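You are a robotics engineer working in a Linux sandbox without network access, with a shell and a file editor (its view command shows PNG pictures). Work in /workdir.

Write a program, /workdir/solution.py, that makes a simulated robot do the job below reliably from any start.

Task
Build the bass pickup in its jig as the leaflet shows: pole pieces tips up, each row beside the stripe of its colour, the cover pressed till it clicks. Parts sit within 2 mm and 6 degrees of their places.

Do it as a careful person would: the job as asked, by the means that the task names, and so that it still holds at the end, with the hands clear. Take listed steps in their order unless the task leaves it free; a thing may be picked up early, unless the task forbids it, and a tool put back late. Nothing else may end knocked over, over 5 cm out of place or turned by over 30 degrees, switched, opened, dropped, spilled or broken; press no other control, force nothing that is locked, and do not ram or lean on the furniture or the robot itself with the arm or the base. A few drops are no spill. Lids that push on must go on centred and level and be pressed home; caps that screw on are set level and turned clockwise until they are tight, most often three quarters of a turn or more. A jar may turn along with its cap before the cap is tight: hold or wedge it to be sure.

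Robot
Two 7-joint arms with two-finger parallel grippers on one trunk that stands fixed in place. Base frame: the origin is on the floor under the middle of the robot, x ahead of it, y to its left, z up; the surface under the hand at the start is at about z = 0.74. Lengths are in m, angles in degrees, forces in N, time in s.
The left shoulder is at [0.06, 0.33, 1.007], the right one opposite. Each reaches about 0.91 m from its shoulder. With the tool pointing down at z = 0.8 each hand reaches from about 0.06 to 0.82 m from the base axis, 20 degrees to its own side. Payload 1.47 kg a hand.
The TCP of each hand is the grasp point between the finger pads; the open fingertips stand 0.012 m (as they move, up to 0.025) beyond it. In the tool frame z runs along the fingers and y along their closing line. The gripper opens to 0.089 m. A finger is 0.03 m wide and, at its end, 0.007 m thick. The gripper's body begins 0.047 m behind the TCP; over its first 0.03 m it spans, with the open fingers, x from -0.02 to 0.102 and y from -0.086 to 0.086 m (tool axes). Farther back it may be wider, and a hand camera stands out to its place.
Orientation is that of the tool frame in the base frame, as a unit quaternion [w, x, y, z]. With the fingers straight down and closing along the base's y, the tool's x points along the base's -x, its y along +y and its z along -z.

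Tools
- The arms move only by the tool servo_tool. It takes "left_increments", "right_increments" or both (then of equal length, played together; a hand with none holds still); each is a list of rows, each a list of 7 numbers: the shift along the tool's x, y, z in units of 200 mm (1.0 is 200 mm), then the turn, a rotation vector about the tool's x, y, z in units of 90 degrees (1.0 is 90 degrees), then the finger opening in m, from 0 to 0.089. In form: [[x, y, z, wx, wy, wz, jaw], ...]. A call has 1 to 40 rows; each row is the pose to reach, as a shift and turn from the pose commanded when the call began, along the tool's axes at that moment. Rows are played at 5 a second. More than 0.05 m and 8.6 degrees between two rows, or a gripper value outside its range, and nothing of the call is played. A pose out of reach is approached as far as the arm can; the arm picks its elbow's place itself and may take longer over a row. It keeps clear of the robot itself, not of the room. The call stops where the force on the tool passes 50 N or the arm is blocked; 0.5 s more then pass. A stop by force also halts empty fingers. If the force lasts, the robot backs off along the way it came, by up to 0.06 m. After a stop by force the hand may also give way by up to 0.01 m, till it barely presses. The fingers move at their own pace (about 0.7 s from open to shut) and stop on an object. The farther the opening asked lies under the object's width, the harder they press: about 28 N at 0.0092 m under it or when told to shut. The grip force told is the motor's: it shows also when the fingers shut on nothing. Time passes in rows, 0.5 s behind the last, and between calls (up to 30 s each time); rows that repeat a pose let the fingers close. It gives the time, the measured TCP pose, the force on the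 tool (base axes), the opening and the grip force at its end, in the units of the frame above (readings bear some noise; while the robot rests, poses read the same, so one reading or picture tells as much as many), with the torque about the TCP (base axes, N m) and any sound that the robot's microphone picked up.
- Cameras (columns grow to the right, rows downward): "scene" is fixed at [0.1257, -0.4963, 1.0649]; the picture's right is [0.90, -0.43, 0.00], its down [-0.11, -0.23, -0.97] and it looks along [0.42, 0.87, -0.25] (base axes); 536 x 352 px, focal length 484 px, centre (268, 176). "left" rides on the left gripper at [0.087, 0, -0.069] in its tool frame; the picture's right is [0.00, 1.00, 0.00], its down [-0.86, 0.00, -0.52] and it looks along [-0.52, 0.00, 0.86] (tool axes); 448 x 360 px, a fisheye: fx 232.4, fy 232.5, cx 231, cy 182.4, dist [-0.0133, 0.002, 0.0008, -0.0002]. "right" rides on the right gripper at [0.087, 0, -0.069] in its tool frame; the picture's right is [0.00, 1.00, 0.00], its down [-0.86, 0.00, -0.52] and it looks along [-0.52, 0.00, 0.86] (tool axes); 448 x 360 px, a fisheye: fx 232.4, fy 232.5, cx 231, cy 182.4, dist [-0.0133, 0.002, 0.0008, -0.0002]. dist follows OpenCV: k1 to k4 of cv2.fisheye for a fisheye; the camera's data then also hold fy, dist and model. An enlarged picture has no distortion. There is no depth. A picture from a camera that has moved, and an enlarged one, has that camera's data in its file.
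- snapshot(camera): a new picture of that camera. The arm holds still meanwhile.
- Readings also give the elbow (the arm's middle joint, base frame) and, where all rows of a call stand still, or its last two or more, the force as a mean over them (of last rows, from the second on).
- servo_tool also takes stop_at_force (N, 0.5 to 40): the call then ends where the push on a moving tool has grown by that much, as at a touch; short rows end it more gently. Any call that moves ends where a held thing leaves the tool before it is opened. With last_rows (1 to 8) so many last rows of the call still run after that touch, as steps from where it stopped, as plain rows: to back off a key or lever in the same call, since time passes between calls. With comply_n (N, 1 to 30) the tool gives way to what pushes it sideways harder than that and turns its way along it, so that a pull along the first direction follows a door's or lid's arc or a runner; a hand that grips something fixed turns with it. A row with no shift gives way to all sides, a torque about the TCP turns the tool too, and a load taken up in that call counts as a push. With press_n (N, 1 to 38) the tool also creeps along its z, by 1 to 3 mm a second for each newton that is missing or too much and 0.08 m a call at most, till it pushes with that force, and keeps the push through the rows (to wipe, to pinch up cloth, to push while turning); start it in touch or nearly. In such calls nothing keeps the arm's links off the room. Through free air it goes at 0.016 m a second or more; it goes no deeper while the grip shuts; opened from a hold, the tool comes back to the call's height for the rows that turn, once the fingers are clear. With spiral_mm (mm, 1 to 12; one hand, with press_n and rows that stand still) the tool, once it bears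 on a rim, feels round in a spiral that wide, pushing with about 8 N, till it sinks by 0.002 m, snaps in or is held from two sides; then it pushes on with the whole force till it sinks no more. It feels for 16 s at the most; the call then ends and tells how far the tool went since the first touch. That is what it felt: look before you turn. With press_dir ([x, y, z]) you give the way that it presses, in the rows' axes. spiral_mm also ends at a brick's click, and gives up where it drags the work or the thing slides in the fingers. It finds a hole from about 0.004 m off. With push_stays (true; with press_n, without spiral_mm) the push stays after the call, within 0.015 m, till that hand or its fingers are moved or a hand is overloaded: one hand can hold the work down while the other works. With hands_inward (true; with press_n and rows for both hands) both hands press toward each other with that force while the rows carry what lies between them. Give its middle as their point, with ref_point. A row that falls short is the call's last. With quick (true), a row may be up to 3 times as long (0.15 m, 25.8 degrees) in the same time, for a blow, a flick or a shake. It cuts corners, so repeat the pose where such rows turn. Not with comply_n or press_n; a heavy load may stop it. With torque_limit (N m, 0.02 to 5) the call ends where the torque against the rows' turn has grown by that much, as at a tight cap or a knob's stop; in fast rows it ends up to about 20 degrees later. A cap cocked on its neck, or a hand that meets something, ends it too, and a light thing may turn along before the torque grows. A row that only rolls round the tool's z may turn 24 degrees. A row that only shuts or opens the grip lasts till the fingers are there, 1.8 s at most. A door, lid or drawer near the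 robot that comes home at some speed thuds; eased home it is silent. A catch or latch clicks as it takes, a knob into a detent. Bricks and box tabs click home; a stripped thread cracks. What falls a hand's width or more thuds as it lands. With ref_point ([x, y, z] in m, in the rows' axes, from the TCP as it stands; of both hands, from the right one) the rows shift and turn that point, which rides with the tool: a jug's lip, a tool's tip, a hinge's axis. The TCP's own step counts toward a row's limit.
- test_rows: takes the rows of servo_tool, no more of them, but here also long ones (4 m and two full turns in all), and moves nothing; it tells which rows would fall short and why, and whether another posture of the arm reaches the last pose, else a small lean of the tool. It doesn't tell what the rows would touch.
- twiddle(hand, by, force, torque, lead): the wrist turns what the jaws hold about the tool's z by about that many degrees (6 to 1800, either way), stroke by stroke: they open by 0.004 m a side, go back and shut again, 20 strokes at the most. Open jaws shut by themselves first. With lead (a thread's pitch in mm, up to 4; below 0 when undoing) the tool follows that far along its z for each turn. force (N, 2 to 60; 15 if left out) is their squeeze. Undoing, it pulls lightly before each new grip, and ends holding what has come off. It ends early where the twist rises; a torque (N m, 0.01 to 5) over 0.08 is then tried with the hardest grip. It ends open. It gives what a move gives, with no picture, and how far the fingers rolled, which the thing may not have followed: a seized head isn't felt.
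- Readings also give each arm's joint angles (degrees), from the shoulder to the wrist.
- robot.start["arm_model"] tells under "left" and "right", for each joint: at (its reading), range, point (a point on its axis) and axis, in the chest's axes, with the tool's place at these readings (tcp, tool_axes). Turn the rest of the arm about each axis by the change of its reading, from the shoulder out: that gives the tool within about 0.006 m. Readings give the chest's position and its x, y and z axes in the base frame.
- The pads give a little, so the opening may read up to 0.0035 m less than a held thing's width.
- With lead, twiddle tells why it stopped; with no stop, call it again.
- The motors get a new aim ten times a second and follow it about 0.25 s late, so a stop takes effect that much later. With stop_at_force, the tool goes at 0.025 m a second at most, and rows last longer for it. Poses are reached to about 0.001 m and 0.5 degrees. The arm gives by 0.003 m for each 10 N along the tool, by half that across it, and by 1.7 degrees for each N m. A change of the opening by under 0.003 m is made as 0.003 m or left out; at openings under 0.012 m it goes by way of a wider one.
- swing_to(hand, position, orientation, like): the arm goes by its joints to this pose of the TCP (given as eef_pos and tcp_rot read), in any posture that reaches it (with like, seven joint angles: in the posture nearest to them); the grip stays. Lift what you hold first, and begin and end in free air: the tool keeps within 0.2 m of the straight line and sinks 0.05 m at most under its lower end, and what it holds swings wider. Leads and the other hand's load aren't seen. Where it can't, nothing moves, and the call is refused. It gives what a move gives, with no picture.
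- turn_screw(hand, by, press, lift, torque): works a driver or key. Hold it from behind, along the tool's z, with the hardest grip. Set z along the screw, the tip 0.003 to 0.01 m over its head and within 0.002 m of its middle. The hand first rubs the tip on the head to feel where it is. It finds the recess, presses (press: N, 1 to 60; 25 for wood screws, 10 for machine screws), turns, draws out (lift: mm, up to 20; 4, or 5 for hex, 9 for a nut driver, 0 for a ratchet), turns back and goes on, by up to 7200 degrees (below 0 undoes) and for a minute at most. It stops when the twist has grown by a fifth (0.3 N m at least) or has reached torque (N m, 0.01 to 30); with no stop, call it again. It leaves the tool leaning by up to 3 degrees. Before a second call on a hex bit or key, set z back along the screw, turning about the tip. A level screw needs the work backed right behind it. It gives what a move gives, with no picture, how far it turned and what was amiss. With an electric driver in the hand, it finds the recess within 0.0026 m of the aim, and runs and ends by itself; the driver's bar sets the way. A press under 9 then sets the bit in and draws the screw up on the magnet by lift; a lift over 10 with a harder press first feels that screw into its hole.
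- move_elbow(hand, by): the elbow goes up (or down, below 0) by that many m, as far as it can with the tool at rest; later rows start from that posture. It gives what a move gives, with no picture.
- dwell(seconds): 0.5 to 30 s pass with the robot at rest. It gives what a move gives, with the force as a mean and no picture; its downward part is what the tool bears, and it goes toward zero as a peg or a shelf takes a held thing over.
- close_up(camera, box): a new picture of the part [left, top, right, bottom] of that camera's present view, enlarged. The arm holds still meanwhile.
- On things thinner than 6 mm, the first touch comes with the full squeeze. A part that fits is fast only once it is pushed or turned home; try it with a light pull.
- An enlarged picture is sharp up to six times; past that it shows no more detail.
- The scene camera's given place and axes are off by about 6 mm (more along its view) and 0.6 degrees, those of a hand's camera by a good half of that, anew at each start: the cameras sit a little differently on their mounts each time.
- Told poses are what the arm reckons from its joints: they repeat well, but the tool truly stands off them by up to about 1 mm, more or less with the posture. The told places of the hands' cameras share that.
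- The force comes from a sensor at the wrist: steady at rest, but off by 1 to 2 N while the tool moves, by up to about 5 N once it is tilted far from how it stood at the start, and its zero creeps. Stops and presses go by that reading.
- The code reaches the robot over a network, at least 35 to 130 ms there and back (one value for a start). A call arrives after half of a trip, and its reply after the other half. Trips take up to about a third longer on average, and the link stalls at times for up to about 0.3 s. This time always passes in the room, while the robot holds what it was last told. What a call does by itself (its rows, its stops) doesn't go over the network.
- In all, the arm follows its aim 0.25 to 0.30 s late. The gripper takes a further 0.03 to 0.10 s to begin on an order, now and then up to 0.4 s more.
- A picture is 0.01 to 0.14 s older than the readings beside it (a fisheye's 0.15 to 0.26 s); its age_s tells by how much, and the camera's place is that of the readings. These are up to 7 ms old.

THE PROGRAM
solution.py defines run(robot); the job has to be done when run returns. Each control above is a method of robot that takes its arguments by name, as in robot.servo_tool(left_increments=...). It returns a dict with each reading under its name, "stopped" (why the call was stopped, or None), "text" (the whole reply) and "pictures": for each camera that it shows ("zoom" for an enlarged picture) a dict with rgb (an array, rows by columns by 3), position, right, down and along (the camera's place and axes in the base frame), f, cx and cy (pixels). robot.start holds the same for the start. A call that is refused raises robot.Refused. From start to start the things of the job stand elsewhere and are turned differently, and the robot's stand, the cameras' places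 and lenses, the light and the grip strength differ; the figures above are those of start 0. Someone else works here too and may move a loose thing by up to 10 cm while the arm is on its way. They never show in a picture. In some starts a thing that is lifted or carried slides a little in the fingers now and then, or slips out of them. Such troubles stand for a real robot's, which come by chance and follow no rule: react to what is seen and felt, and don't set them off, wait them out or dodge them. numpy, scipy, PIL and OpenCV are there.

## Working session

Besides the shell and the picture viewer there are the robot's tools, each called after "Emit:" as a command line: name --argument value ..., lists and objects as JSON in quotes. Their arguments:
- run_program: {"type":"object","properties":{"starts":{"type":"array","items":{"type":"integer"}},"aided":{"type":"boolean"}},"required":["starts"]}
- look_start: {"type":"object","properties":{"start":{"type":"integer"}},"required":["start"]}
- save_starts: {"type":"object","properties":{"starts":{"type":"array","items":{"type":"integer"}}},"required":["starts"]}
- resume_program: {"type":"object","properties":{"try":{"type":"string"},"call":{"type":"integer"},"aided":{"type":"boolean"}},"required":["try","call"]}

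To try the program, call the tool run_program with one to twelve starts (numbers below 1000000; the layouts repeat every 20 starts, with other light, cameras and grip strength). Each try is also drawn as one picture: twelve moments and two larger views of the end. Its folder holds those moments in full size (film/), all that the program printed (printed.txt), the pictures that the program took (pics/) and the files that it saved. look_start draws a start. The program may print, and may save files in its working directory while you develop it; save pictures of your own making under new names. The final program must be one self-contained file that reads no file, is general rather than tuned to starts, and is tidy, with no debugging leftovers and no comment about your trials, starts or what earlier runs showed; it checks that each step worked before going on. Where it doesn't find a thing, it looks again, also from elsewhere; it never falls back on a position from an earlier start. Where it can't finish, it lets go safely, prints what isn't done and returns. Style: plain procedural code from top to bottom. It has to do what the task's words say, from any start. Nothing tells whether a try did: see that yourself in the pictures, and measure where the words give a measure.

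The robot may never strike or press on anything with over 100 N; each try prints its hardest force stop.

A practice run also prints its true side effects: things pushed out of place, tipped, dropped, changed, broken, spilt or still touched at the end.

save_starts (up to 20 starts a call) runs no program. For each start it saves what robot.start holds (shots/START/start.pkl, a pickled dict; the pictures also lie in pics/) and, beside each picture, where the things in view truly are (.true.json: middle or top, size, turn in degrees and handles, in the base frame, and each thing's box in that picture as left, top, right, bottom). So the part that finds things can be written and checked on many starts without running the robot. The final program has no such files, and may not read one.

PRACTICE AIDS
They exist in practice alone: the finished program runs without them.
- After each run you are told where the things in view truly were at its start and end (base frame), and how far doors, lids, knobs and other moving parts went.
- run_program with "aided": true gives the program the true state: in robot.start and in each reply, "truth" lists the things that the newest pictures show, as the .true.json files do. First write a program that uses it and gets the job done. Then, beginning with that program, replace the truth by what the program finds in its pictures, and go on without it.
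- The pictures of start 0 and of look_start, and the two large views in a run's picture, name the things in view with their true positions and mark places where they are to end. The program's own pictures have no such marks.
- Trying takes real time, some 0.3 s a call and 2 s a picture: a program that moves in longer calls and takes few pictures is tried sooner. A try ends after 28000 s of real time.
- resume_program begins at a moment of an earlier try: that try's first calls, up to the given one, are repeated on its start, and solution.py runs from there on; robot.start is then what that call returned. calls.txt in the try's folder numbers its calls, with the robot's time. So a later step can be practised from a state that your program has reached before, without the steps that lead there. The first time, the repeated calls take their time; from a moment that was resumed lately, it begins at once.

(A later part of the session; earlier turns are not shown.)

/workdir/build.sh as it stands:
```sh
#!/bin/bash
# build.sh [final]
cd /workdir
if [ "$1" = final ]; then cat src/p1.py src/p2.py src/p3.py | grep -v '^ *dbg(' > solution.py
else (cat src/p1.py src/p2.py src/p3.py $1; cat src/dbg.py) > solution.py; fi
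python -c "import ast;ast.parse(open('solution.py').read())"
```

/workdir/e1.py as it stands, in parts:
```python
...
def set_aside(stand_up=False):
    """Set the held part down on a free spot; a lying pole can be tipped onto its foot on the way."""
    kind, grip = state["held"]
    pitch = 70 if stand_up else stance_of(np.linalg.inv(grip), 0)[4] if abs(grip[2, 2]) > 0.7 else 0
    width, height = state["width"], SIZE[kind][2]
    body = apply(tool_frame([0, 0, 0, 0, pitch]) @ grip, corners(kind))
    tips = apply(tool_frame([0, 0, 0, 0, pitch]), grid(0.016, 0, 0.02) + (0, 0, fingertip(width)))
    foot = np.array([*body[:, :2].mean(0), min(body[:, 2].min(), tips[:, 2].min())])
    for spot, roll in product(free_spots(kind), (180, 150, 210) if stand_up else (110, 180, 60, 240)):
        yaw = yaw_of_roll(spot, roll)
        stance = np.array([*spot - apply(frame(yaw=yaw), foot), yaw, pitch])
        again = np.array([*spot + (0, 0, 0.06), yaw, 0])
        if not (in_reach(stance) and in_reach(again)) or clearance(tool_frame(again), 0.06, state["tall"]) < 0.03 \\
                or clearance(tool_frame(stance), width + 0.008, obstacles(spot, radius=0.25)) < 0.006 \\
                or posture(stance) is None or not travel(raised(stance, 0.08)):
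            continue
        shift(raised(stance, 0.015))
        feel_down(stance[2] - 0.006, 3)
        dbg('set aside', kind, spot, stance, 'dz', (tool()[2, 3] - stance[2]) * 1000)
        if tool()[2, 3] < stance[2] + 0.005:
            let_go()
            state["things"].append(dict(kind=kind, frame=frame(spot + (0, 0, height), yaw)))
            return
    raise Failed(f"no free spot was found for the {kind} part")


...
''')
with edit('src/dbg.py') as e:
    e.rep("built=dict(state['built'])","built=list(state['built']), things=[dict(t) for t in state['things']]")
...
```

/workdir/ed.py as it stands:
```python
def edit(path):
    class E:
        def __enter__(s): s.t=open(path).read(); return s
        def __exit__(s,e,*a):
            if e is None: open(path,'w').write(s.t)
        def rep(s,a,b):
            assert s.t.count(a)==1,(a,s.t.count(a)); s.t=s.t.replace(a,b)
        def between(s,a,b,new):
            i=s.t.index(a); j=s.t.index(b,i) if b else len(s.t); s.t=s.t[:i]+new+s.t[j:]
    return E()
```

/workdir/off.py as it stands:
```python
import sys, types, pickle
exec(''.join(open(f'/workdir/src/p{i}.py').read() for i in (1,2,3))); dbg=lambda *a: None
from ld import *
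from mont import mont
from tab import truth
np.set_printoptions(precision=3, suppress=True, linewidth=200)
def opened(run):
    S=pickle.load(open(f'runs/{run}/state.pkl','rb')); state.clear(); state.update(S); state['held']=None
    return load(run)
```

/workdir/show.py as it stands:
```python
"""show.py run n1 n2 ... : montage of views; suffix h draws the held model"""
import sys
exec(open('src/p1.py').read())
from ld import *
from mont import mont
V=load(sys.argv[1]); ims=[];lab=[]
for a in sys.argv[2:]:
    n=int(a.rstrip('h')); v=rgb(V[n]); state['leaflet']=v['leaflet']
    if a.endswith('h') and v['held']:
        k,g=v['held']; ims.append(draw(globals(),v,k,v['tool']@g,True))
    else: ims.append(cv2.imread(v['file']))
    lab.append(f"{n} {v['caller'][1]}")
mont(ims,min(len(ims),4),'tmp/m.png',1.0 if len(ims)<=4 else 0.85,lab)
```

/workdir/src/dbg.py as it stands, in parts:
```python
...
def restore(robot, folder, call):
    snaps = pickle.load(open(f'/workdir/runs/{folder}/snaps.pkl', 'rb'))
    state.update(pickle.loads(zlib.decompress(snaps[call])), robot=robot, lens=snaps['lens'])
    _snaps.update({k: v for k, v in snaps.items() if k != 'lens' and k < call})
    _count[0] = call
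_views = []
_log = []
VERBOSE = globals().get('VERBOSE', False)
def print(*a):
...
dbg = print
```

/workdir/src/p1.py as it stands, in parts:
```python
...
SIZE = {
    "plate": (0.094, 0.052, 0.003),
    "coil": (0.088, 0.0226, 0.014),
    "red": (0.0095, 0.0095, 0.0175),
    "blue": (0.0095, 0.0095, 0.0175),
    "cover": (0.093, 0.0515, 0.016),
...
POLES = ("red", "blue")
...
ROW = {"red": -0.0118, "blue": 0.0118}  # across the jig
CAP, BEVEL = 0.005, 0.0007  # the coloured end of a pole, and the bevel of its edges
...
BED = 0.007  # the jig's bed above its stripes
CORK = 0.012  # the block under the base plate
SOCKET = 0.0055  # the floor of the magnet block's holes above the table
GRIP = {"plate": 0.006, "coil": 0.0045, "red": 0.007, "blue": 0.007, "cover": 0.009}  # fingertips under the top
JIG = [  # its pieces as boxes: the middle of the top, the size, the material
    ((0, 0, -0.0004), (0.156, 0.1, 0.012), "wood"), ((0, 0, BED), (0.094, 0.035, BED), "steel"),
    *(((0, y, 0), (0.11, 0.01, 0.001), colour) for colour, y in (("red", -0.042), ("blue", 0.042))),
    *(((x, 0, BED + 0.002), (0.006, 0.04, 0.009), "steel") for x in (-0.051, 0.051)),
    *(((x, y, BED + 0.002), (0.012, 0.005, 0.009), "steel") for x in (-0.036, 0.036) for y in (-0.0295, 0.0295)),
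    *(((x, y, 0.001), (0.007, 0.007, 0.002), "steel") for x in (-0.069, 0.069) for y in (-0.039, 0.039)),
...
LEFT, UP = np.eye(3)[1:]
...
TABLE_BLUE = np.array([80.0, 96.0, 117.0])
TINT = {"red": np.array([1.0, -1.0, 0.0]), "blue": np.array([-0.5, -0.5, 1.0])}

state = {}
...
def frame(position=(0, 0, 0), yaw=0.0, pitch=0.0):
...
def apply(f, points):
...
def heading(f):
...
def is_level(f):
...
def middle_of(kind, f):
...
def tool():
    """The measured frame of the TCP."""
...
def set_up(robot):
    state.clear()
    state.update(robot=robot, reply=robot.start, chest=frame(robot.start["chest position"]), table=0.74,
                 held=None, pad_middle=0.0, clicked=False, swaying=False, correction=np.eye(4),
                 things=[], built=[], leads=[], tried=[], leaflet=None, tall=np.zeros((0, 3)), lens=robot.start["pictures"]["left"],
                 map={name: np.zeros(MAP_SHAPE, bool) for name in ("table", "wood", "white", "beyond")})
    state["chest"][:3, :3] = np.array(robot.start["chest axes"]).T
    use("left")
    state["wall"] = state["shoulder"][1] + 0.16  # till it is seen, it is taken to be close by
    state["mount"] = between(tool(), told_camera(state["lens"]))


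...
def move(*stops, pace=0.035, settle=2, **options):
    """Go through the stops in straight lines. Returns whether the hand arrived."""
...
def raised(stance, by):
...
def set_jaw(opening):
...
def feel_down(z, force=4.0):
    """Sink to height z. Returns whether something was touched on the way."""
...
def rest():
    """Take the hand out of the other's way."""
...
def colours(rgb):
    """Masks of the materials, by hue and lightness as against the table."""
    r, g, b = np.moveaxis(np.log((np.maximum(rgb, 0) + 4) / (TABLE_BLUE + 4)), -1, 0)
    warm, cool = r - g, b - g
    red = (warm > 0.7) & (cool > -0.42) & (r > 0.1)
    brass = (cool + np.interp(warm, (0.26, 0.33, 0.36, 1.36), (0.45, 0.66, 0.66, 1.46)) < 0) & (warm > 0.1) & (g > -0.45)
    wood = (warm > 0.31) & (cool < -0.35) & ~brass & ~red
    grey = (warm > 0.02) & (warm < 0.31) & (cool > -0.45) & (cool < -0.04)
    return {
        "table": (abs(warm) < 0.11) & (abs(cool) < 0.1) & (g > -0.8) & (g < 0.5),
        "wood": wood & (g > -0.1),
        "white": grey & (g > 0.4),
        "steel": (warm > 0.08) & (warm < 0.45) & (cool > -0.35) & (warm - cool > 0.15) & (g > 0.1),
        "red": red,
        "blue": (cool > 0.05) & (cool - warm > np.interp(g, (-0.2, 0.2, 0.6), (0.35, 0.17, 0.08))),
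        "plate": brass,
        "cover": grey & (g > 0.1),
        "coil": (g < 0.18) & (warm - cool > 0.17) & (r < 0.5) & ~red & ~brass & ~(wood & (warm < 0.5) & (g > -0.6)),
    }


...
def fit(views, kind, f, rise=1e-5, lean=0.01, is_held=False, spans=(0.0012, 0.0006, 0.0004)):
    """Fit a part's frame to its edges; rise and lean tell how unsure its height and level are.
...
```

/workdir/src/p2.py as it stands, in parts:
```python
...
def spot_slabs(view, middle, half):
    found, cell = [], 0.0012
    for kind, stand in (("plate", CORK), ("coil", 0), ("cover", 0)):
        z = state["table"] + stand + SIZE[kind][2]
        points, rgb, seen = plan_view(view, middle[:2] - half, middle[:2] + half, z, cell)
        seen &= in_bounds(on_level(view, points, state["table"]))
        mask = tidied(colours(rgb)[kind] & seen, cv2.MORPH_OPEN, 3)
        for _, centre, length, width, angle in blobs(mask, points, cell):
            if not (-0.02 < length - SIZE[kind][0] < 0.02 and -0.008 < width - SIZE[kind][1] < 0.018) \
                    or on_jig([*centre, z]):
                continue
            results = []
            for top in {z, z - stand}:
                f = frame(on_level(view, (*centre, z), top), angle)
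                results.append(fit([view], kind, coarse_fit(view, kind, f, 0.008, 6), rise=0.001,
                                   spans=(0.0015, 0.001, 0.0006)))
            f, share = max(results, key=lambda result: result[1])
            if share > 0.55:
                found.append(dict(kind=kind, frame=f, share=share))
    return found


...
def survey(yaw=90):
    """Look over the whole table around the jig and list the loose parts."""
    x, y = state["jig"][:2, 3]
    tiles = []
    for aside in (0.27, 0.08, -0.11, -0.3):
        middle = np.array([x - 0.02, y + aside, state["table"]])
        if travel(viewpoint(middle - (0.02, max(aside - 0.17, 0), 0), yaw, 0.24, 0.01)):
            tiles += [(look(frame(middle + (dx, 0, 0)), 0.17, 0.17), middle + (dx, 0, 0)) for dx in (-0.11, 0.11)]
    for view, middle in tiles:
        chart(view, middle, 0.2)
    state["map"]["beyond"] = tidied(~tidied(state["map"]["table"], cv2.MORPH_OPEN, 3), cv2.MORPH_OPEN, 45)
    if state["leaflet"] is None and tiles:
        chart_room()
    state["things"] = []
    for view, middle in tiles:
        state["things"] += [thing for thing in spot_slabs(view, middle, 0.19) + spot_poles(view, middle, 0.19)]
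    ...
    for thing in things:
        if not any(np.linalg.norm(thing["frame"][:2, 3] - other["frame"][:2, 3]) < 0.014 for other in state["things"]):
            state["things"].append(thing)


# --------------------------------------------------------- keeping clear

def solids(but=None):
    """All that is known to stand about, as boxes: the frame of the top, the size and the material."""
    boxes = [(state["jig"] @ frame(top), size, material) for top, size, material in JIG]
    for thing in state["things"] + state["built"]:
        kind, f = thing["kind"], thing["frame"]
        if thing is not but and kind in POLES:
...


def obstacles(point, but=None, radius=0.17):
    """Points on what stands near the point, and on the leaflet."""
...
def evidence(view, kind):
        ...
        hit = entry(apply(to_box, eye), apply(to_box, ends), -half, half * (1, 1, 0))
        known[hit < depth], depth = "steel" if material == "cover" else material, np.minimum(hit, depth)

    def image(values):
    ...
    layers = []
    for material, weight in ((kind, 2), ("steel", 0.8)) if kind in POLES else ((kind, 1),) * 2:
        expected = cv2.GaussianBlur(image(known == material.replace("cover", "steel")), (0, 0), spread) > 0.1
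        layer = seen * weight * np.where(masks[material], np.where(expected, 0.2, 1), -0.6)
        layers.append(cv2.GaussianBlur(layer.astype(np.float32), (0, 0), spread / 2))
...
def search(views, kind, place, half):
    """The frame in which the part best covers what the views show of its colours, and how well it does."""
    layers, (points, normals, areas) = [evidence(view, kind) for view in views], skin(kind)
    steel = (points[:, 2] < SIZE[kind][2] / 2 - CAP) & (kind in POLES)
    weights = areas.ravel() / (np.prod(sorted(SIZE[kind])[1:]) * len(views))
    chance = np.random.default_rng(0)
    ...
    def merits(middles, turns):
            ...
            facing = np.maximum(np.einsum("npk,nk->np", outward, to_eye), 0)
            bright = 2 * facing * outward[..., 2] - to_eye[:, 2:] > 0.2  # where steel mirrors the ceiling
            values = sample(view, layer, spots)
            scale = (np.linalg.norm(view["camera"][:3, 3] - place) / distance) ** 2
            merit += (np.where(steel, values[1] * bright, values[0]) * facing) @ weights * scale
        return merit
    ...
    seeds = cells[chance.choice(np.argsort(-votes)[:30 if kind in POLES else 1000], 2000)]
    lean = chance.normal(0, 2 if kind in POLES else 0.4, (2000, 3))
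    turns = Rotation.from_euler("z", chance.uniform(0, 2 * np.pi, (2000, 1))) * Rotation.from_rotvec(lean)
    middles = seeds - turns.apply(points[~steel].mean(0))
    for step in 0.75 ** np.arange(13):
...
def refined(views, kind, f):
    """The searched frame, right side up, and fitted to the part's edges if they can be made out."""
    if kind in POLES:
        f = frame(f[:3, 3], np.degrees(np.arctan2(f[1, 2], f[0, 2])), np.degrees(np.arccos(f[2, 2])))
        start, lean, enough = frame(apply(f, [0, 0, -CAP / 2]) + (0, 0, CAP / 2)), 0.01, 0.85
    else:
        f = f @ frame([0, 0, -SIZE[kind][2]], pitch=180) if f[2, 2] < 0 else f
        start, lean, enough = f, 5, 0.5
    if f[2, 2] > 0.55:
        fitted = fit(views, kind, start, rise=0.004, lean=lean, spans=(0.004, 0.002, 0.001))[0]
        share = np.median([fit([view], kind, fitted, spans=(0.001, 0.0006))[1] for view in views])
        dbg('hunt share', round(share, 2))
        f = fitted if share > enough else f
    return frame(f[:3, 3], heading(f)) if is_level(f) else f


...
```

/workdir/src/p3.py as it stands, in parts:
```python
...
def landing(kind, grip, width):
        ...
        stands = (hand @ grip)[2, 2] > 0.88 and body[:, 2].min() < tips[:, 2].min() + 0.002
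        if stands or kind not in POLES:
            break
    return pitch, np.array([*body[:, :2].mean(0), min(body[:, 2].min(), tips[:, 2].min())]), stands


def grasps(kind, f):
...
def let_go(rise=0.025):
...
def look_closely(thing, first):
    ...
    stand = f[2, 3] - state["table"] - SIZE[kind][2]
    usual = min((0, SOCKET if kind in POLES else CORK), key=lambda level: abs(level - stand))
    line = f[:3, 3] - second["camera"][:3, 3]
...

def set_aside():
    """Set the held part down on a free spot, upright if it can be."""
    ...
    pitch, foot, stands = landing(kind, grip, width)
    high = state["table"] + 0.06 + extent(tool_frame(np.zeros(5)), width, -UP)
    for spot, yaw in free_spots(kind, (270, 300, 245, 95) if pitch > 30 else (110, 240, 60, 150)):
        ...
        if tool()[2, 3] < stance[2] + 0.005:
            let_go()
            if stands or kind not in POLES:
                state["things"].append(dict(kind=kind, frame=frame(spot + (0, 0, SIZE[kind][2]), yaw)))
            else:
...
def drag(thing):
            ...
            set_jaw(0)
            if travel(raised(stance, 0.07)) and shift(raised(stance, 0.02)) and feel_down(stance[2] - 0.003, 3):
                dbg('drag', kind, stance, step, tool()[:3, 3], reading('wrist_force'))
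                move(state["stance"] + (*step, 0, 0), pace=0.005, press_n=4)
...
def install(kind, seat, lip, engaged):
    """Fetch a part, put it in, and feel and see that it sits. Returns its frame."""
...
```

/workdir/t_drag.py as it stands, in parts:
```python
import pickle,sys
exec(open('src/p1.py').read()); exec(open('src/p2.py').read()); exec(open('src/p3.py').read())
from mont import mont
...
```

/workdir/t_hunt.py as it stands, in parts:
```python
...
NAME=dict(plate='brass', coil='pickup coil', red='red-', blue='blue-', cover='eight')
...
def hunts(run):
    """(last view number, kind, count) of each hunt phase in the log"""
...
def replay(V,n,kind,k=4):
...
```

View /workdir/tmp/m.png

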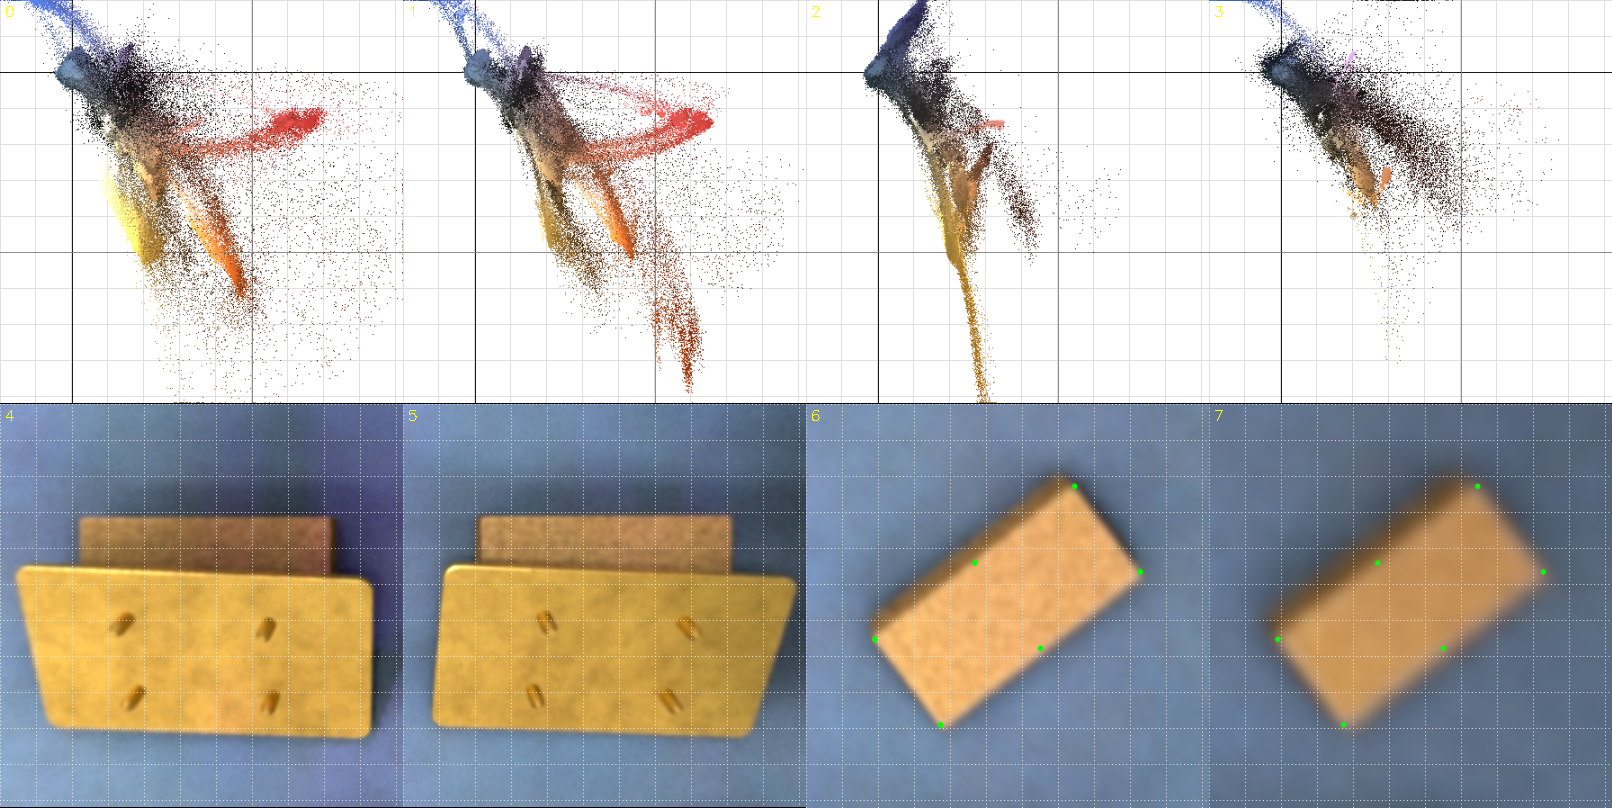

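```bash
cd /workdir && cat t_all.py; cat t_sur.py | head -40; ls runs | tail -32 | tr '\n' ' '; nproc
```

```text
exec(open('t_hunt.py').read().split("if __name__")[0])
note=[]; dbg=lambda *a: note.append(a[-1])
V=opened(sys.argv[1]); H=hunts(sys.argv[1]); only=list(map(int,sys.argv[2:]))
for n,kind,c in H:
    if only and n not in only: continue
    vs,place,half=replay(V,n,kind,c); f,m=search(vs,kind,place,half); s=f"{n} {kind} {'W' if half>0.1 else 'C'} {desc(kind,f,vs[-1]['truth'])} m {m:.2f}"
    if half<0.1: note.clear(); g=refined(vs,kind,f); s+=f" | {desc(kind,g,vs[-1]['truth'])[20:]} {np.round(note,2)}"
    print(s,flush=True)
    for v in vs: del v['rgb']
exec(open('off.py').read())
import glob,re
KIND={'brass':'plate','pickup coil':'coil','red-':'red','blue-':'blue','eight':'cover'}
def parts(start):
    out=[]
    for t in truth(start%20):
        for k,v in KIND.items():
            if t['name'].startswith(k): out.append((v,np.array(t['centre']),t['yaw']))
    return out
def check(run,show=None):
    V=opened(run); start=int(run.split('start')[1]); x,y=state['jig'][:2,3]
    idx=[n for n,v in enumerate(V) if v['caller'][1] in('survey','<listcomp>')][:8]
    mids=[np.array([x-0.02+dx,y+a,state['table']]) for a in (0.27,0.08,-0.11,-0.3) for dx in (-0.11,0.11)]
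    found=[]; state['map']={k:np.zeros(MAP_SHAPE,bool) for k in ('table','wood','white','beyond')}
    for n,m in zip(idx,mids): chart(rgb(V[n]),m,0.2)
    state['map']['beyond']=tidied(~tidied(state['map']['table'], cv2.MORPH_OPEN, 3), cv2.MORPH_OPEN, 45)
    for n,m in zip(idx,mids):
        v=rgb(V[n]); found+=[dict(t,n=n) for t in spot_slabs(v,m,0.19)+spot_poles(v,m,0.19)]
    P=parts(start); line=[]
    for k,c,yaw in P:
        hits=[t for t in found if t['kind']==k and np.linalg.norm(t['frame'][:2,3]-c[:2])<0.01]
        line.append(f"{k[:2]}:"+('/'.join(f"{t['share']:.1f}"[1:] if t['share']<0.95 else '1' for t in hits) or f'MISS{c[:2]}'))
    false=[(t['kind'],t['frame'][:2,3],round(t['share'],2),t['n']) for t in found if not any(t['kind']==k and np.linalg.norm(t['frame'][:2,3]-c[:2])<0.01 for k,c,_ in P)]
    print(run,' '.join(line),'FALSE',false)
    return V,idx,mids
if __name__=='__main__':
    for r in sys.argv[1:]: check(r)
028_start3 028_start6 029_start0 029_start1 029_start2 029_start3 029_start4 029_start5 030_start10 030_start11 030_start12 030_start6 030_start7 030_start8 030_start9 031_start13 031_start14 031_start15 031_start17 031_start18 031_start8 032_start12 032_start16 032_start3 032_start6 033_start12 034_start12 035_start11 035_start14 035_start2 035_start7 035_start9 2
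```

```bash
cd /workdir && python - <<'E'
from ed import edit
with edit('src/p1.py') as e:
    e.rep('''    brass = (cool + np.interp(warm, (0.26, 0.33, 0.36, 1.36), (0.45, 0.66, 0.66, 1.46)) < 0) & (warm > 0.1) & (g > -0.45)
    wood = (warm > 0.31) & (cool < -0.35) & ~brass & ~red
    grey = (warm > 0.02) & (warm < 0.31) & (cool > -0.45) & (cool < -0.04)
''','''    copper = (warm > np.maximum(0.6, 0.3 - 0.4 * cool)) & ~red
    brass = (cool < -np.interp(warm, (0.26, 0.33, 0.36, 1.36), (0.45, 0.66, 0.66, 1.46))) & (warm > 0.1) & (g > -0.45)
    wood = (warm > 0.31) & (cool < -0.35) & ~brass & ~red
    grey = (warm > 0.02) & (warm < 0.31) & (cool > -0.45) & (cool < -0.04)
    dark = (g < 0.18) & (warm - cool > 0.17) & (r < 0.5) & ~red & ~brass & ~(wood & (warm < 0.5) & (g > -0.6))
''')
    e.rep('''"wood": wood & (g > -0.1),''','''"wood": wood & ~copper & (g > -0.1),''')
    e.rep('''"plate": brass,''','''"plate": brass & ~copper,''')
    e.rep('''        "coil": (g < 0.18) & (warm - cool > 0.17) & (r < 0.5) & ~red & ~brass & ~(wood & (warm < 0.5) & (g > -0.6)),
''','''        "coil": dark,
        "winding": dark | copper,
''')
with edit('src/p2.py') as e:
    e.rep('''    for material, weight in ((kind, 2), ("steel", 0.8)) if kind in POLES else ((kind, 1),) * 2:
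        expected = cv2.GaussianBlur(image(known == material.replace("cover", "steel")), (0, 0), spread) > 0.1
''','''    for material, weight in zip((kind, FLANK[kind]), (2, 0.8) if kind in POLES else (1, 1)):
        expected = cv2.GaussianBlur(image(known == ALIKE.get(material, material)), (0, 0), spread) > 0.1
''')
    e.rep('''"steel" if material == "cover" else material, np''','''ALIKE.get(material, material), np''')
    e.rep('''    steel = (points[:, 2] < SIZE[kind][2] / 2 - CAP) & (kind in POLES)
''','''    flank = points[:, 2] < SIZE[kind][2] / 2 - CAP if kind in POLES else normals[:, 2] == 0
''')
    e.rep('''            bright = 2 * facing * outward[..., 2] - to_eye[:, 2:] > 0.2  # where steel mirrors the ceiling
''','''            bright = 2 * facing * outward[..., 2] - to_eye[:, 2:] > 0.2  # steel shows where it mirrors the ceiling
''')
    e.rep('''np.where(steel, values[1] * bright, values[0])''','''np.where(flank, values[1] * (bright | (kind not in POLES)), values[0])''')
    e.rep('''2 if kind in POLES else 0.4, (2000, 3))''','''2 if kind in POLES else (1, 0.4, 0.4), (2000, 3))''')
    e.rep('''points[~steel]''','''points[~flank]''')
with edit('src/p1.py') as e:
    e.rep('''TINT = {''','''FLANK = {"plate": "plate", "coil": "winding", "red": "steel", "blue": "steel", "cover": "cover"}  # the sides' material
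ALIKE = {"cover": "steel", "winding": "coil"}  # materials that can't be told apart
TINT = {''')
E
cat > t_all.py <<'E'
exec(open('t_hunt.py').read().split("if __name__")[0])
import os
exec(os.environ.get('X',''))
note=[]; dbg=lambda *a: note.append(a[-1])
def short(kind,f,T):
    c=middle_of(kind,f); t=min([t for t in T if t['name'].startswith(NAME[kind])],key=lambda t:np.linalg.norm(np.array(t['centre'])-c))
    e=(c-t['centre'])*1000; e[2]+=4*(kind=='plate')
    return f"xy {np.hypot(*e[:2]):.1f} z {e[2]:+.1f} tilt {90-abs(90-np.degrees(np.arccos(f[2,2]))):.0f}/{t['tilt']}", np.hypot(*e[:2])
kinds=sys.argv[1].split(',')
for run in sys.argv[2:]:
    V=opened(run)
    for n,kind,c in hunts(run):
        if kind not in kinds or c<2 or not V[n-1]['truth']: continue
        vs,place,half=replay(V,n,kind,c); T=vs[-1]['truth']
        near=[t for t in T if t['name'].startswith(NAME[kind]) and abs(np.array(t['centre'])-place)[:2].max()<half and not any(np.linalg.norm(b['frame'][:2,3]-t['centre'][:2])<0.005 and b['kind']==kind for b in state['built']+state['things'])]
        if near and (half<0.1 or os.environ.get('W')):
            f,m=search(vs,kind,place,half); s=f"{run[:3]}_{run[9:]} {n} {kind} {'W' if half>0.1 else 'C'} {short(kind,f,T)[0]} m {m:.2f}"
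            if half<0.1: note.clear(); g=refined(vs,kind,f); s+=f" | {short(kind,g,T)[0]} {np.round(note,2)}"
            print(s,flush=True)
        for v in vs: del v['rgb']
E
time W=1 python t_all.py coil 035_start7 035_start11 035_start2 035_start9 032_start6 032_start3 032_start16
```

```text
035_7 25 coil W xy 1.7 z +6.6 tilt 23/0 m 0.75
035_7 29 coil C xy 0.4 z +0.8 tilt 1/0 m 0.72 | xy 0.9 z +1.7 tilt 0/0 [0.92]
035_7 38 coil W xy 1.3 z +1.6 tilt 2/0 m 0.71
035_7 42 coil C xy 2.0 z +4.4 tilt 8/0 m 0.71 | xy 1.0 z +1.6 tilt 0/0 [0.9]
035_7 51 coil C xy 1.4 z +7.5 tilt 21/0 m 0.73 | xy 1.4 z +7.5 tilt 21/0 [0.37]
035_7 58 coil W xy 0.8 z +1.9 tilt 82/90 m 0.51
035_7 70 coil W xy 1.5 z +1.4 tilt 86/90 m 0.50
035_11 26 coil W xy 2.0 z +1.9 tilt 2/180 m 0.67
035_11 30 coil C xy 2.0 z +4.4 tilt 9/180 m 0.75 | xy 0.6 z +1.4 tilt 0/180 [0.66]
035_11 37 coil W xy 2.2 z +1.9 tilt 84/90 m 0.58
035_11 43 coil W xy 2.0 z +8.4 tilt 15/0 m 0.67
035_11 47 coil C xy 1.1 z +1.2 tilt 2/0 m 0.72 | xy 0.9 z +1.4 tilt 0/0 [0.87]
035_11 65 coil W xy 1.1 z +1.5 tilt 89/90 m 0.54
035_2 34 coil W xy 1.8 z +4.1 tilt 16/0 m 0.73
035_2 38 coil C xy 2.2 z +3.1 tilt 13/0 m 0.69 | xy 0.7 z +0.7 tilt 0/0 [0.88]
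035_2 49 coil W xy 0.2 z -1.9 tilt 2/0 m 0.77
035_2 53 coil C xy 0.8 z -1.7 tilt 8/0 m 0.87 | xy 0.2 z +0.9 tilt 0/0 [0.8]
035_2 58 coil W xy 3.8 z -0.1 tilt 10/12 m 0.71
035_2 62 coil C xy 1.5 z -0.4 tilt 10/12 m 0.83 | xy 0.3 z +1.1 tilt 14/12 [0.83]
035_9 26 coil W xy 1.2 z +1.1 tilt 2/0 m 0.71
035_9 30 coil C xy 1.1 z +0.8 tilt 0/0 m 0.76 | xy 1.1 z +1.0 tilt 0/0 [0.9]
032_6 45 coil W xy 2.0 z -2.0 tilt 12/17 m 0.81
032_6 49 coil C xy 2.3 z -1.4 tilt 9/17 m 0.83 | xy 1.0 z +1.6 tilt 18/17 [0.78]
032_6 59 coil W xy 1.8 z +8.0 tilt 21/0 m 0.76
032_6 63 coil C xy 1.7 z +5.0 tilt 11/0 m 0.76 | xy 1.7 z +5.0 tilt 11/0 [0.47]
032_3 41 coil W xy 3.6 z +4.2 tilt 15/0 m 0.68
032_3 45 coil C xy 2.1 z +5.1 tilt 15/0 m 0.72 | xy 0.8 z +1.8 tilt 0/0 [0.87]
032_16 28 coil W xy 48.8 z +55.2 tilt 68/180 m 0.21
032_16 32 coil C xy 4.2 z +48.2 tilt 41/180 m 0.44 | xy 4.2 z +48.2 tilt 41/180 [0.17]
real	0m38.235s
user	0m52.276s
sys	0m1.032s
```

```bash
cd /workdir && python - <<'E'
from ed import edit
with edit('src/p2.py') as e:
    e.between('''    if kind in POLES:
        f = frame(f[:3, 3], np.degrees(np.arctan2(f[1, 2], f[0, 2]))''','''    return frame(f[:3, 3], heading(f)) if is_level(f) else f
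''','''    if kind in POLES:
        f = frame(f[:3, 3], np.degrees(np.arctan2(f[1, 2], f[0, 2])), np.degrees(np.arccos(f[2, 2])))
        starts, lean, best = [frame(apply(f, [0, 0, -CAP / 2]) + (0, 0, CAP / 2))], 0.01, 0.85
    else:
        f = f @ frame([0, 0, -SIZE[kind][2]], pitch=180) if f[2, 2] < 0 else f
        starts, lean, best = [f, frame([*middle_of(kind, f)[:2], state["table"] + SIZE[kind][2]], heading(f))], 5, 0.5
    for start in starts if f[2, 2] > 0.55 else ():
        fitted = fit(views, kind, start, rise=0.004, lean=lean, spans=(0.004, 0.002, 0.001))[0]
        share = np.median([fit([view], kind, fitted, spans=(0.001, 0.0006))[1] for view in views])
        dbg('hunt share', round(share, 2))
        f, best = (fitted, share) if share > best else (f, best)
''')
E
sed -n '/^def refined/,/^def hunt/p' src/p2.py; python t_hunt.py 032_start16 28 32; grep -n "hunt\|DROP" runs/032_start16/log.txt | cut -c1-180 | head -12
```

```text
def refined(views, kind, f):
    """The searched frame, right side up, and fitted to the part's edges if they can be made out."""
    if kind in POLES:
        f = frame(f[:3, 3], np.degrees(np.arctan2(f[1, 2], f[0, 2])), np.degrees(np.arccos(f[2, 2])))
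        starts, lean, best = [frame(apply(f, [0, 0, -CAP / 2]) + (0, 0, CAP / 2))], 0.01, 0.85
    else:
        f = f @ frame([0, 0, -SIZE[kind][2]], pitch=180) if f[2, 2] < 0 else f
        starts, lean, best = [f, frame([*middle_of(kind, f)[:2], state["table"] + SIZE[kind][2]], heading(f))], 5, 0.5
    for start in starts if f[2, 2] > 0.55 else ():
        fitted = fit(views, kind, start, rise=0.004, lean=lean, spans=(0.004, 0.002, 0.001))[0]
        share = np.median([fit([view], kind, fitted, spans=(0.001, 0.0006))[1] for view in views])
        dbg('hunt share', round(share, 2))
        f, best = (fitted, share) if share > best else (f, best)
    return frame(f[:3, 3], heading(f)) if is_level(f) else f


def hunt(kind, place):
28 [298.  192.6 802.2] tilt 68 yaw 51 err [-46.  -16.4  55.2] true tilt 180 yaw -131.0 0.21
32 [343.6 204.8 795.2] tilt 41 yaw -107 err [-0.4 -4.2 48.2] true tilt 180 yaw -131.0 0.44
63:[74s v17 c57] DROP plate ['swing', 'shift', 'put_in'] 0.65 [-0.0099 -0.2289 50.325 ]
120:[126s v23 c101] DROP coil ['swing', 'travel', 'put_in'] 0.66 [-25.1484 -43.6987  90.4922]
144:[153s v28 c120] hunt coil 4 [344.9 208.7 749.1] tilt 7 yaw -133 TRUE err [ 0.9 -0.3  2.1] tilt 180 yaw -131.0 merit 0.68
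158:[169s v32 c132] hunt coil 4 [346.3 208.7 750.2] tilt 9 yaw 48 TRUE err [ 2.3 -0.3  3.2] tilt 180 yaw -131.0 merit 0.73
159:[169s v32 c132] hunt share 0.76
160:[169s v32 c132] hunt fit [344.4 208.9 748.4] tilt 0 yaw 49 TRUE err [ 0.4 -0.1  1.4] tilt 180 yaw -131.0
235:[240s v39 c190] DROP coil ['play', 'move', 'put_in'] 0.26 [ 0.0842 11.8825 61.8077]
267:[271s v43 c216] DROP red ['swing', 'travel', 'put_in'] 0.4 [-6.6494 51.2943 94.2131]
291:[299s v48 c235] hunt red 4 [531.2 154.8 748.2] tilt 107 yaw 140 TRUE err [ 1.2 -1.2  3.2] tilt 90 yaw -128.0 merit 0.62
305:[318s v52 c248] hunt red 4 [531.1 154.8 746.1] tilt 95 yaw 143 TRUE err [ 1.1 -1.2  1.1] tilt 90 yaw -128.0 merit 0.76
306:[318s v52 c248] hunt fit [531.1 154.8 746.1] tilt 95 yaw 143 TRUE err [ 1.1 -1.2  1.1] tilt 90 yaw -128.0
343:[369s v56 c277] hunt red 4 [337.6 130.9 751.9] tilt 38 yaw -78 TRUE err [-0.4  2.9  2.9] tilt 0 yaw 135.0 merit 0.84
```

View /workdir/tmp/m.png

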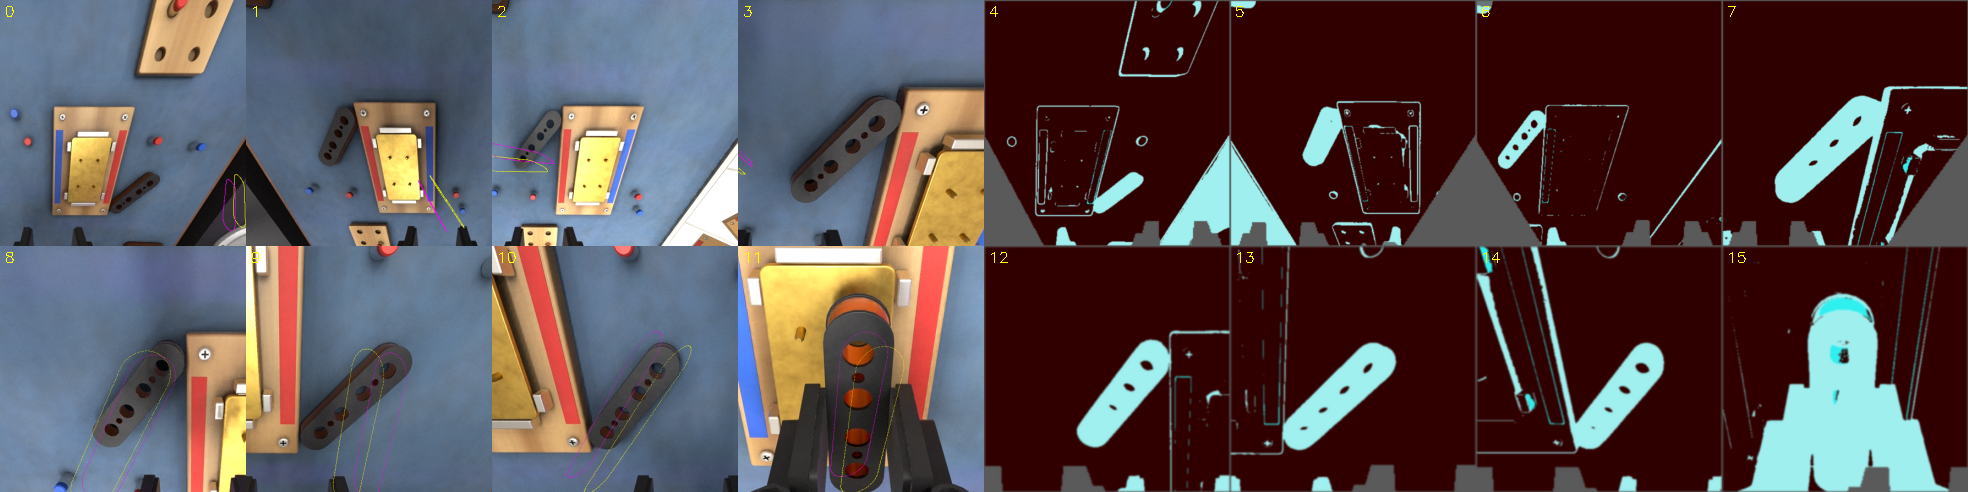

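```bash
cd /workdir && python - <<'E'
from ed import edit
with edit('src/p1.py') as e:
    e.rep('''CORK = 0.012  # the block under the base plate
''','''CORK = (0.07, 0.03, 0.012)  # the block that the base plate waits on
''')
    e.rep('''things=[], built=[], leads=[], tried=[], leaflet=None, tall=np.zeros((0, 3)), lens=robot.start["pictures"]["left"],
''','''things=[], built=[], leads=[], tried=[], cork=[], leaflet=None, tall=np.zeros((0, 3)),
                 lens=robot.start["pictures"]["left"],
''')
with edit('src/p2.py') as e:
    e.rep('''(("plate", CORK), ("coil", 0)''','''(("plate", CORK[2]), ("coil", 0)''')
    e.rep('''            state["things"].append(thing)


# ------------------''','''            state["things"].append(thing)
        if thing["kind"] == "plate" and thing["frame"][2, 3] > state["table"] + CORK[2] and not state["cork"]:
            state["cork"] = [(thing["frame"] @ frame([0, 0, -SIZE["plate"][2]]), CORK, "wood")]


# ------------------''')
    e.rep('''for top, size, material in JIG]
''','''for top, size, material in JIG] + state["cork"]
''')
with edit('src/p3.py') as e:
    e.rep('''SOCKET if kind in POLES else CORK)''','''SOCKET if kind in POLES else CORK[2])''')
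    e.rep('''        if stands or kind not in POLES:
            break
    return pitch, np.array([*body[:, :2].mean(0), min(body[:, 2].min(), tips[:, 2].min())]), stands
''','''        if stands or kind not in POLES:
            break
    foot = np.array([*body[:, :2].mean(0), min(body[:, 2].min(), tips[:, 2].min())])
    return pitch, foot, stands if kind in POLES else width > SIZE[kind][1] - 0.005
''')
    e.rep('''def set_aside():''','''def tip_over():
    """Let go of a part that stands on its edge, and push it over with one finger, on a rising line."""
    side = -np.sign(state["held"][1][1, 2]) * tool()[:3, 1]
    state["held"] = None
    set_jaw(0.03)
    move(*(state["stance"] + (*by * side + rise * UP, 0, 0) for by, rise in ((0.008, 0), (0.03, 0.008))), pace=0.006)


def set_aside():''')
    e.rep('''    high = state["table"] + 0.06 + extent''','''    on_edge = not stands and kind not in POLES
    high = state["table"] + 0.06 + extent''')
    e.rep('''obstacles(spot, radius=0.25)) < 0.006 \\''','''obstacles(spot, radius=0.25)) < 0.006 + 0.03 * on_edge \\''')
    e.rep('''            let_go()
            if stands or kind not in POLES:
''','''            if on_edge:
                tip_over()
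            let_go()
            if stands:
''')
    e.rep('''feel_down(stance[2] - 0.003, 3):
                dbg('drag\'''','''feel_down(stance[2] - 0.012, 3):
                dbg('drag\'''')
with edit('src/dbg.py') as e:
    e.rep('''robot=robot, lens=snaps['lens'])
''','''robot=robot, lens=snaps['lens'])
    if 'cork' not in state:
        first = next(t for k in sorted(k for k in snaps if k != 'lens') for t in pickle.loads(zlib.decompress(snaps[k]))['things'] if t['kind'] == 'plate')
        state['cork'] = [(first['frame'] @ frame([0, 0, -0.003]), CORK, 'wood')]
''')
with edit('off.py') as e:
    e.rep("state['held']=None","state['held']=None; state.setdefault('cork',[])")
E
time python t_all.py coil,plate,cover 035_start7 035_start11 035_start2 035_start9 032_start6 032_start3 | cut -c1-120
grep -n "DROP coil\|LOST coil" runs/035_start7/log.txt runs/035_start11/log.txt | cut -c1-150; python t_sur.py 029_start0 029_start3 030_start7 030_start9 031_start13 031_start17 035_start11| cut -c1-200
```

```text
035_7 29 coil C xy 0.4 z +0.8 tilt 1/0 m 0.72 | xy 0.9 z +1.7 tilt 0/0 [0.92 0.92]
035_7 42 coil C xy 2.0 z +4.4 tilt 8/0 m 0.71 | xy 1.0 z +1.6 tilt 0/0 [0.9  0.89]
035_7 51 coil C xy 1.4 z +7.5 tilt 21/0 m 0.73 | xy 1.0 z +1.6 tilt 0/0 [0.37 0.92]
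035_11 30 coil C xy 2.0 z +4.4 tilt 9/180 m 0.75 | xy 0.6 z +1.6 tilt 0/180 [0.66 0.74]
035_11 47 coil C xy 1.1 z +1.2 tilt 2/0 m 0.72 | xy 0.9 z +1.4 tilt 0/0 [0.87 0.87]
035_2 26 plate C xy 0.1 z -1.5 tilt 1/0 m 0.95 | xy 0.4 z +1.3 tilt 0/0 [0.8  0.26]
035_2 38 coil C xy 2.2 z +3.1 tilt 13/0 m 0.69 | xy 0.7 z +0.7 tilt 0/0 [0.88 0.88]
035_2 53 coil C xy 0.8 z -1.7 tilt 8/0 m 0.87 | xy 0.2 z +0.9 tilt 0/0 [0.8  0.19]
035_2 62 coil C xy 1.5 z -0.4 tilt 10/12 m 0.83 | xy 0.3 z +1.1 tilt 14/12 [0.83 0.27]
035_9 30 coil C xy 1.1 z +0.8 tilt 0/0 m 0.76 | xy 1.1 z +1.0 tilt 0/0 [0.9 0.9]
032_6 27 plate C xy 1.0 z -0.5 tilt 1/2 m 0.97 | xy 1.1 z +1.1 tilt 0/2 [0.9 0. ]
032_6 36 plate C xy 1.2 z -0.5 tilt 2/2 m 0.97 | xy 1.0 z +1.2 tilt 0/2 [0.89 0.25]
032_6 49 coil C xy 2.3 z -1.4 tilt 9/17 m 0.83 | xy 1.0 z +1.6 tilt 18/17 [0.78 0.36]
032_6 63 coil C xy 1.7 z +5.0 tilt 11/0 m 0.76 | xy 1.0 z +1.4 tilt 0/0 [0.47 0.93]
032_3 26 plate C xy 3.6 z -1.9 tilt 14/19 m 0.82 | xy 0.6 z +2.0 tilt 19/19 [0.9 0.4]
032_3 45 coil C xy 2.1 z +5.1 tilt 15/0 m 0.72 | xy 0.8 z +1.8 tilt 0/0 [0.87 0.83]
runs/035_start7/log.txt:90:[93s v21 c81] DROP coil ['play', 'move', 'take'] 0.1 [102.4939 113.3296  24.5517]
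runs/035_start7/log.txt:92:[97s v21 c82] LOST coil 0.0125 [0.6401 0.0669 0.7984]
runs/035_start7/log.txt:140:[147s v29 c122] DROP coil ['swing', 'shift', 'put_in'] 0.17 [-10.7487 -11.2658  87.9794]
runs/035_start7/log.txt:142:[151s v29 c123] LOST coil 0.0125 [0.5165 0.1801 0.8409]
runs/035_start7/log.txt:174:[177s v33 c148] DROP coil ['swing', '<genexpr>', 'travel'] 0.64 [-11.1896 -53.5728  90.2993]
runs/035_start7/log.txt:177:[182s v33 c149] LOST coil 0.0125 [0.5168 0.1729 0.856 ]
runs/035_start7/log.txt:224:[233s v42 c188] DROP coil ['swing', '<genexpr>', 'travel'] 0.79 [-8.091  -5.753  89.9473]
runs/035_start7/log.txt:227:[237s v42 c189] LOST coil 0.0125 [0.5402 0.1701 0.8579]
runs/035_start7/log.txt:298:[311s v53 c247] DROP coil ['swing', 'shift', 'put_in'] 0.35 [ 0.252  12.4894 82.8979]
runs/035_start7/log.txt:301:[315s v53 c248] LOST coil 0.0125 [0.5393 0.1699 0.8365]
runs/035_start11/log.txt:93:[97s v21 c83] DROP coil ['swing', '<genexpr>', 'travel'] 0.72 [-52.6775 -19.0902  90.9351]
runs/035_start11/log.txt:96:[102s v21 c84] LOST coil 0.0125 [0.5146 0.1799 0.8581]
runs/035_start11/log.txt:166:[176s v32 c141] DROP coil ['swing', '<genexpr>', 'travel'] 0.79 [ -7.9377 -34.2732  91.4634]
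runs/035_start11/log.txt:169:[181s v32 c142] LOST coil 0.0125 [0.5158 0.1701 0.8579]
runs/035_start11/log.txt:205:[220s v39 c173] DROP coil ['swing', '<genexpr>', 'travel'] 0.42 [-128.9559 -108.9985   88.1751]
runs/035_start11/log.txt:208:[226s v39 c174] LOST coil 0.0125 [0.4442 0.2644 0.8538]
029_start0 pl:1/1 co:.8/.7 co:.7/.9 re:1/1 bl:.7/.5 bl:1/1/.6/.7 re:1/1 bl:1/.6/.7 re:.7/.8 re:1/.6 bl:.6/.6 co:.9/.9 FALSE []
029_start3 pl:1/1/1 co:.9/.9 co:.8/.9 re:.8/.7 bl:1/.6 bl:.9/.8/1/.7 re:.7/.6 bl:1/1 re:.7/.6 re:1/1/.9/1 bl:.8/.6 co:.9/.9 FALSE [('coil', array([ 0.627, -0.023]), 0.55, 14)]
030_start7 pl:1/1 co:1/1 co:.9 re:1/.8 bl:.6/.5 bl:.7/.6 re:.7/1 bl:.6/.6 re:1/1 re:.8/.7 bl:.6/.5 co:.9/.9/.9/.9 FALSE []
030_start9 pl:1/1 co:.9 co:.9/.7 re:1/.7 bl:.6/.8/.6 re:1/.5 bl:.5/.5 re:1/.6 re:.9/.6 bl:.6/.7/.9/.7 co:.9/.9 FALSE [('coil', array([0.458, 0.422]), 0.56, 8), ('blue', array([0.597, 0.114]), 0.62, 10
031_start13 pl:1/1 co:.8/.8 co:.7/.8/.7/.6 re:.6/.7 bl:.7/.5 bl:1/.6 re:1/1/.7/1 bl:.6/.5 re:.7/.8 re:1/.6 bl:1/.9/.6/.7 co:.9/.9 FALSE []
031_start17 pl:1/1/1/1 co:.8 co:.7/.8 re:1/.7 bl:.6/.6 bl:.6/.6 re:.7/.6 bl:.7/.7 re:.6/.9 re:1/.6 bl:.7/.8/.8/1 co:.9/.9 FALSE []
035_start11 pl:1/1 co:.8/.8/.8/.8 co:1/.7 re:1/.6 bl:1/1/.6/.7 bl:.6/.6 re:1/.7 bl:.6/.6 re:.7/.6 re:1/1/.5 bl:.5/.5 co:.9/.8 FALSE []
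real	0m25.828s
user	0m35.055s
sys	0m0.643s
```

```bash
cd /workdir && sed 's#/workdir/src/#/workdir/src_bak5/#' off.py > tmp/off5.py && sed "s#off.py#tmp/off5.py#" t_sur.py > t_sur5.py && python t_sur5.py 029_start3 030_start9 | sed 's/.*FALSE/FALSE/' ; rm t_sur5.py; grep -h "things" runs/029_start3/log.txt runs/030_start9/log.txt | cut -c1-700; python show.py 029_start3 14 && cp tmp/m.png tmp/m1.png && python show.py 030_start9 8 && python - <<'E'
import cv2,numpy as np
cv2.imwrite('/workdir/tmp/m.png',np.hstack([cv2.imread('/workdir/tmp/m1.png'),cv2.imread('/workdir/tmp/m.png')]))
E
```

```text
FALSE [('coil', array([ 0.627, -0.023]), 0.55, 14)]
FALSE [('coil', array([0.458, 0.422]), 0.56, 8), ('blue', array([0.597, 0.114]), 0.62, 10), ('blue', array([0.596, 0.114]), 0.6, 12)]
[49s v15 c43] things plate [0.619  0.3489 0.7541] 1.00; red [ 0.5665 -0.0446  0.7582] 1.00; blue [0.4795 0.016  0.7637] 1.00; blue [0.5158 0.0456 0.7637] 1.00; blue [ 0.5796 -0.0964  0.7582] 1.00; coil [0.4144 0.4123 0.7528] 0.93; cover [ 0.6473 -0.0071  0.7559] 0.93; coil [0.4514 0.1615 0.7527] 0.93; blue [ 0.4277 -0.1298  0.7582] 0.80; red [0.4446 0.1051 0.7582] 0.77; red [0.4155 0.0233 0.7582] 0.68; red [0.4062 0.0583 0.7582] 0.65; coil [ 0.6266 -0.0228  0.7548] 0.55
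[54s v15 c43] things red [0.4004 0.2805 0.7581] 1.00; plate [0.59   0.3658 0.756 ] 1.00; red [0.3976 0.1598 0.7581] 1.00; red [ 0.4302 -0.0447  0.7636] 1.00; cover [ 0.5881 -0.018   0.7552] 0.90; blue [ 0.4661 -0.1148  0.7581] 0.90; coil [0.3457 0.2109 0.7533] 0.88; red [0.3693 0.1327 0.7581] 0.87; coil [0.4453 0.4368 0.7539] 0.86; blue [0.5616 0.062  0.7581] 0.78; blue [0.597  0.1145 0.7581] 0.62; coil [0.458  0.4224 0.7545] 0.56; blue [0.3481 0.1045 0.7581] 0.53
```

View /workdir/tmp/m.png

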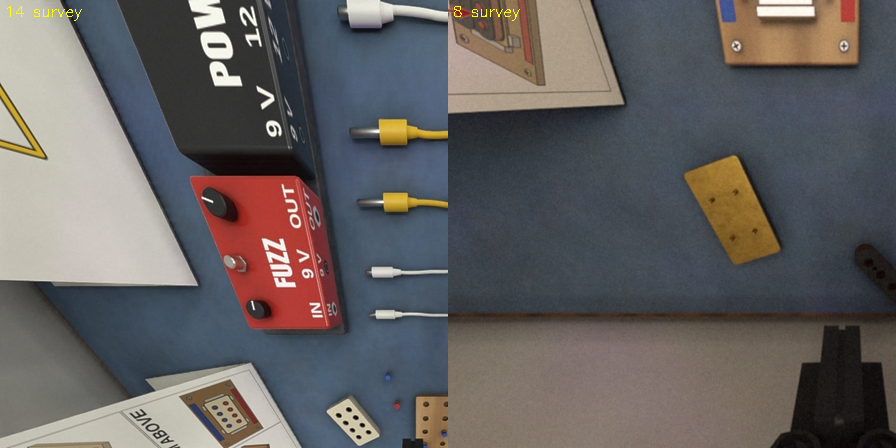

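```bash
cd /workdir && cat > src/t8.py <<'E'
VERBOSE = True
CASES = [('035_start7', 248), ('035_start11', 142), ('035_start14', 55), ('035_start14', 92)]
def run(robot):
    for folder, call in CASES:
        restore(robot, folder, call)
        if abs(state['reply']['time'] - robot.start['time']) < 0.01:
            break
    else:
        raise SystemExit('no case')
    print('case', folder, call, len(state['built']), state['leads'])
    move(raised(state['stance'], 0.02))
    if not state['built']:
        install("plate", state["jig"] @ frame([0, 0, BED + SIZE["plate"][2]]), 0.002, 0.0015)
    else:
        plate = state['built'][0]['frame']
        plate = plate @ frame(yaw=180 * (abs(heading(between(state["jig"], plate))) > 90))
        install("coil", plate @ frame([0, ROW[POLES[len(state['built']) - 1]], SIZE["coil"][2]]), 0.008, 0.006)
    print('DONE')
    rest()
E
./build.sh src/t8.py; sed -n 248p runs/035_start7/calls.txt; sed -n 142p runs/035_start11/calls.txt; sed -n '55p;92p' runs/035_start14/calls.txt
```

```text
248 314.6 s servo_tool
142 180.7 s servo_tool
55 67.7 s servo_tool
92 114.9 s servo_tool
```

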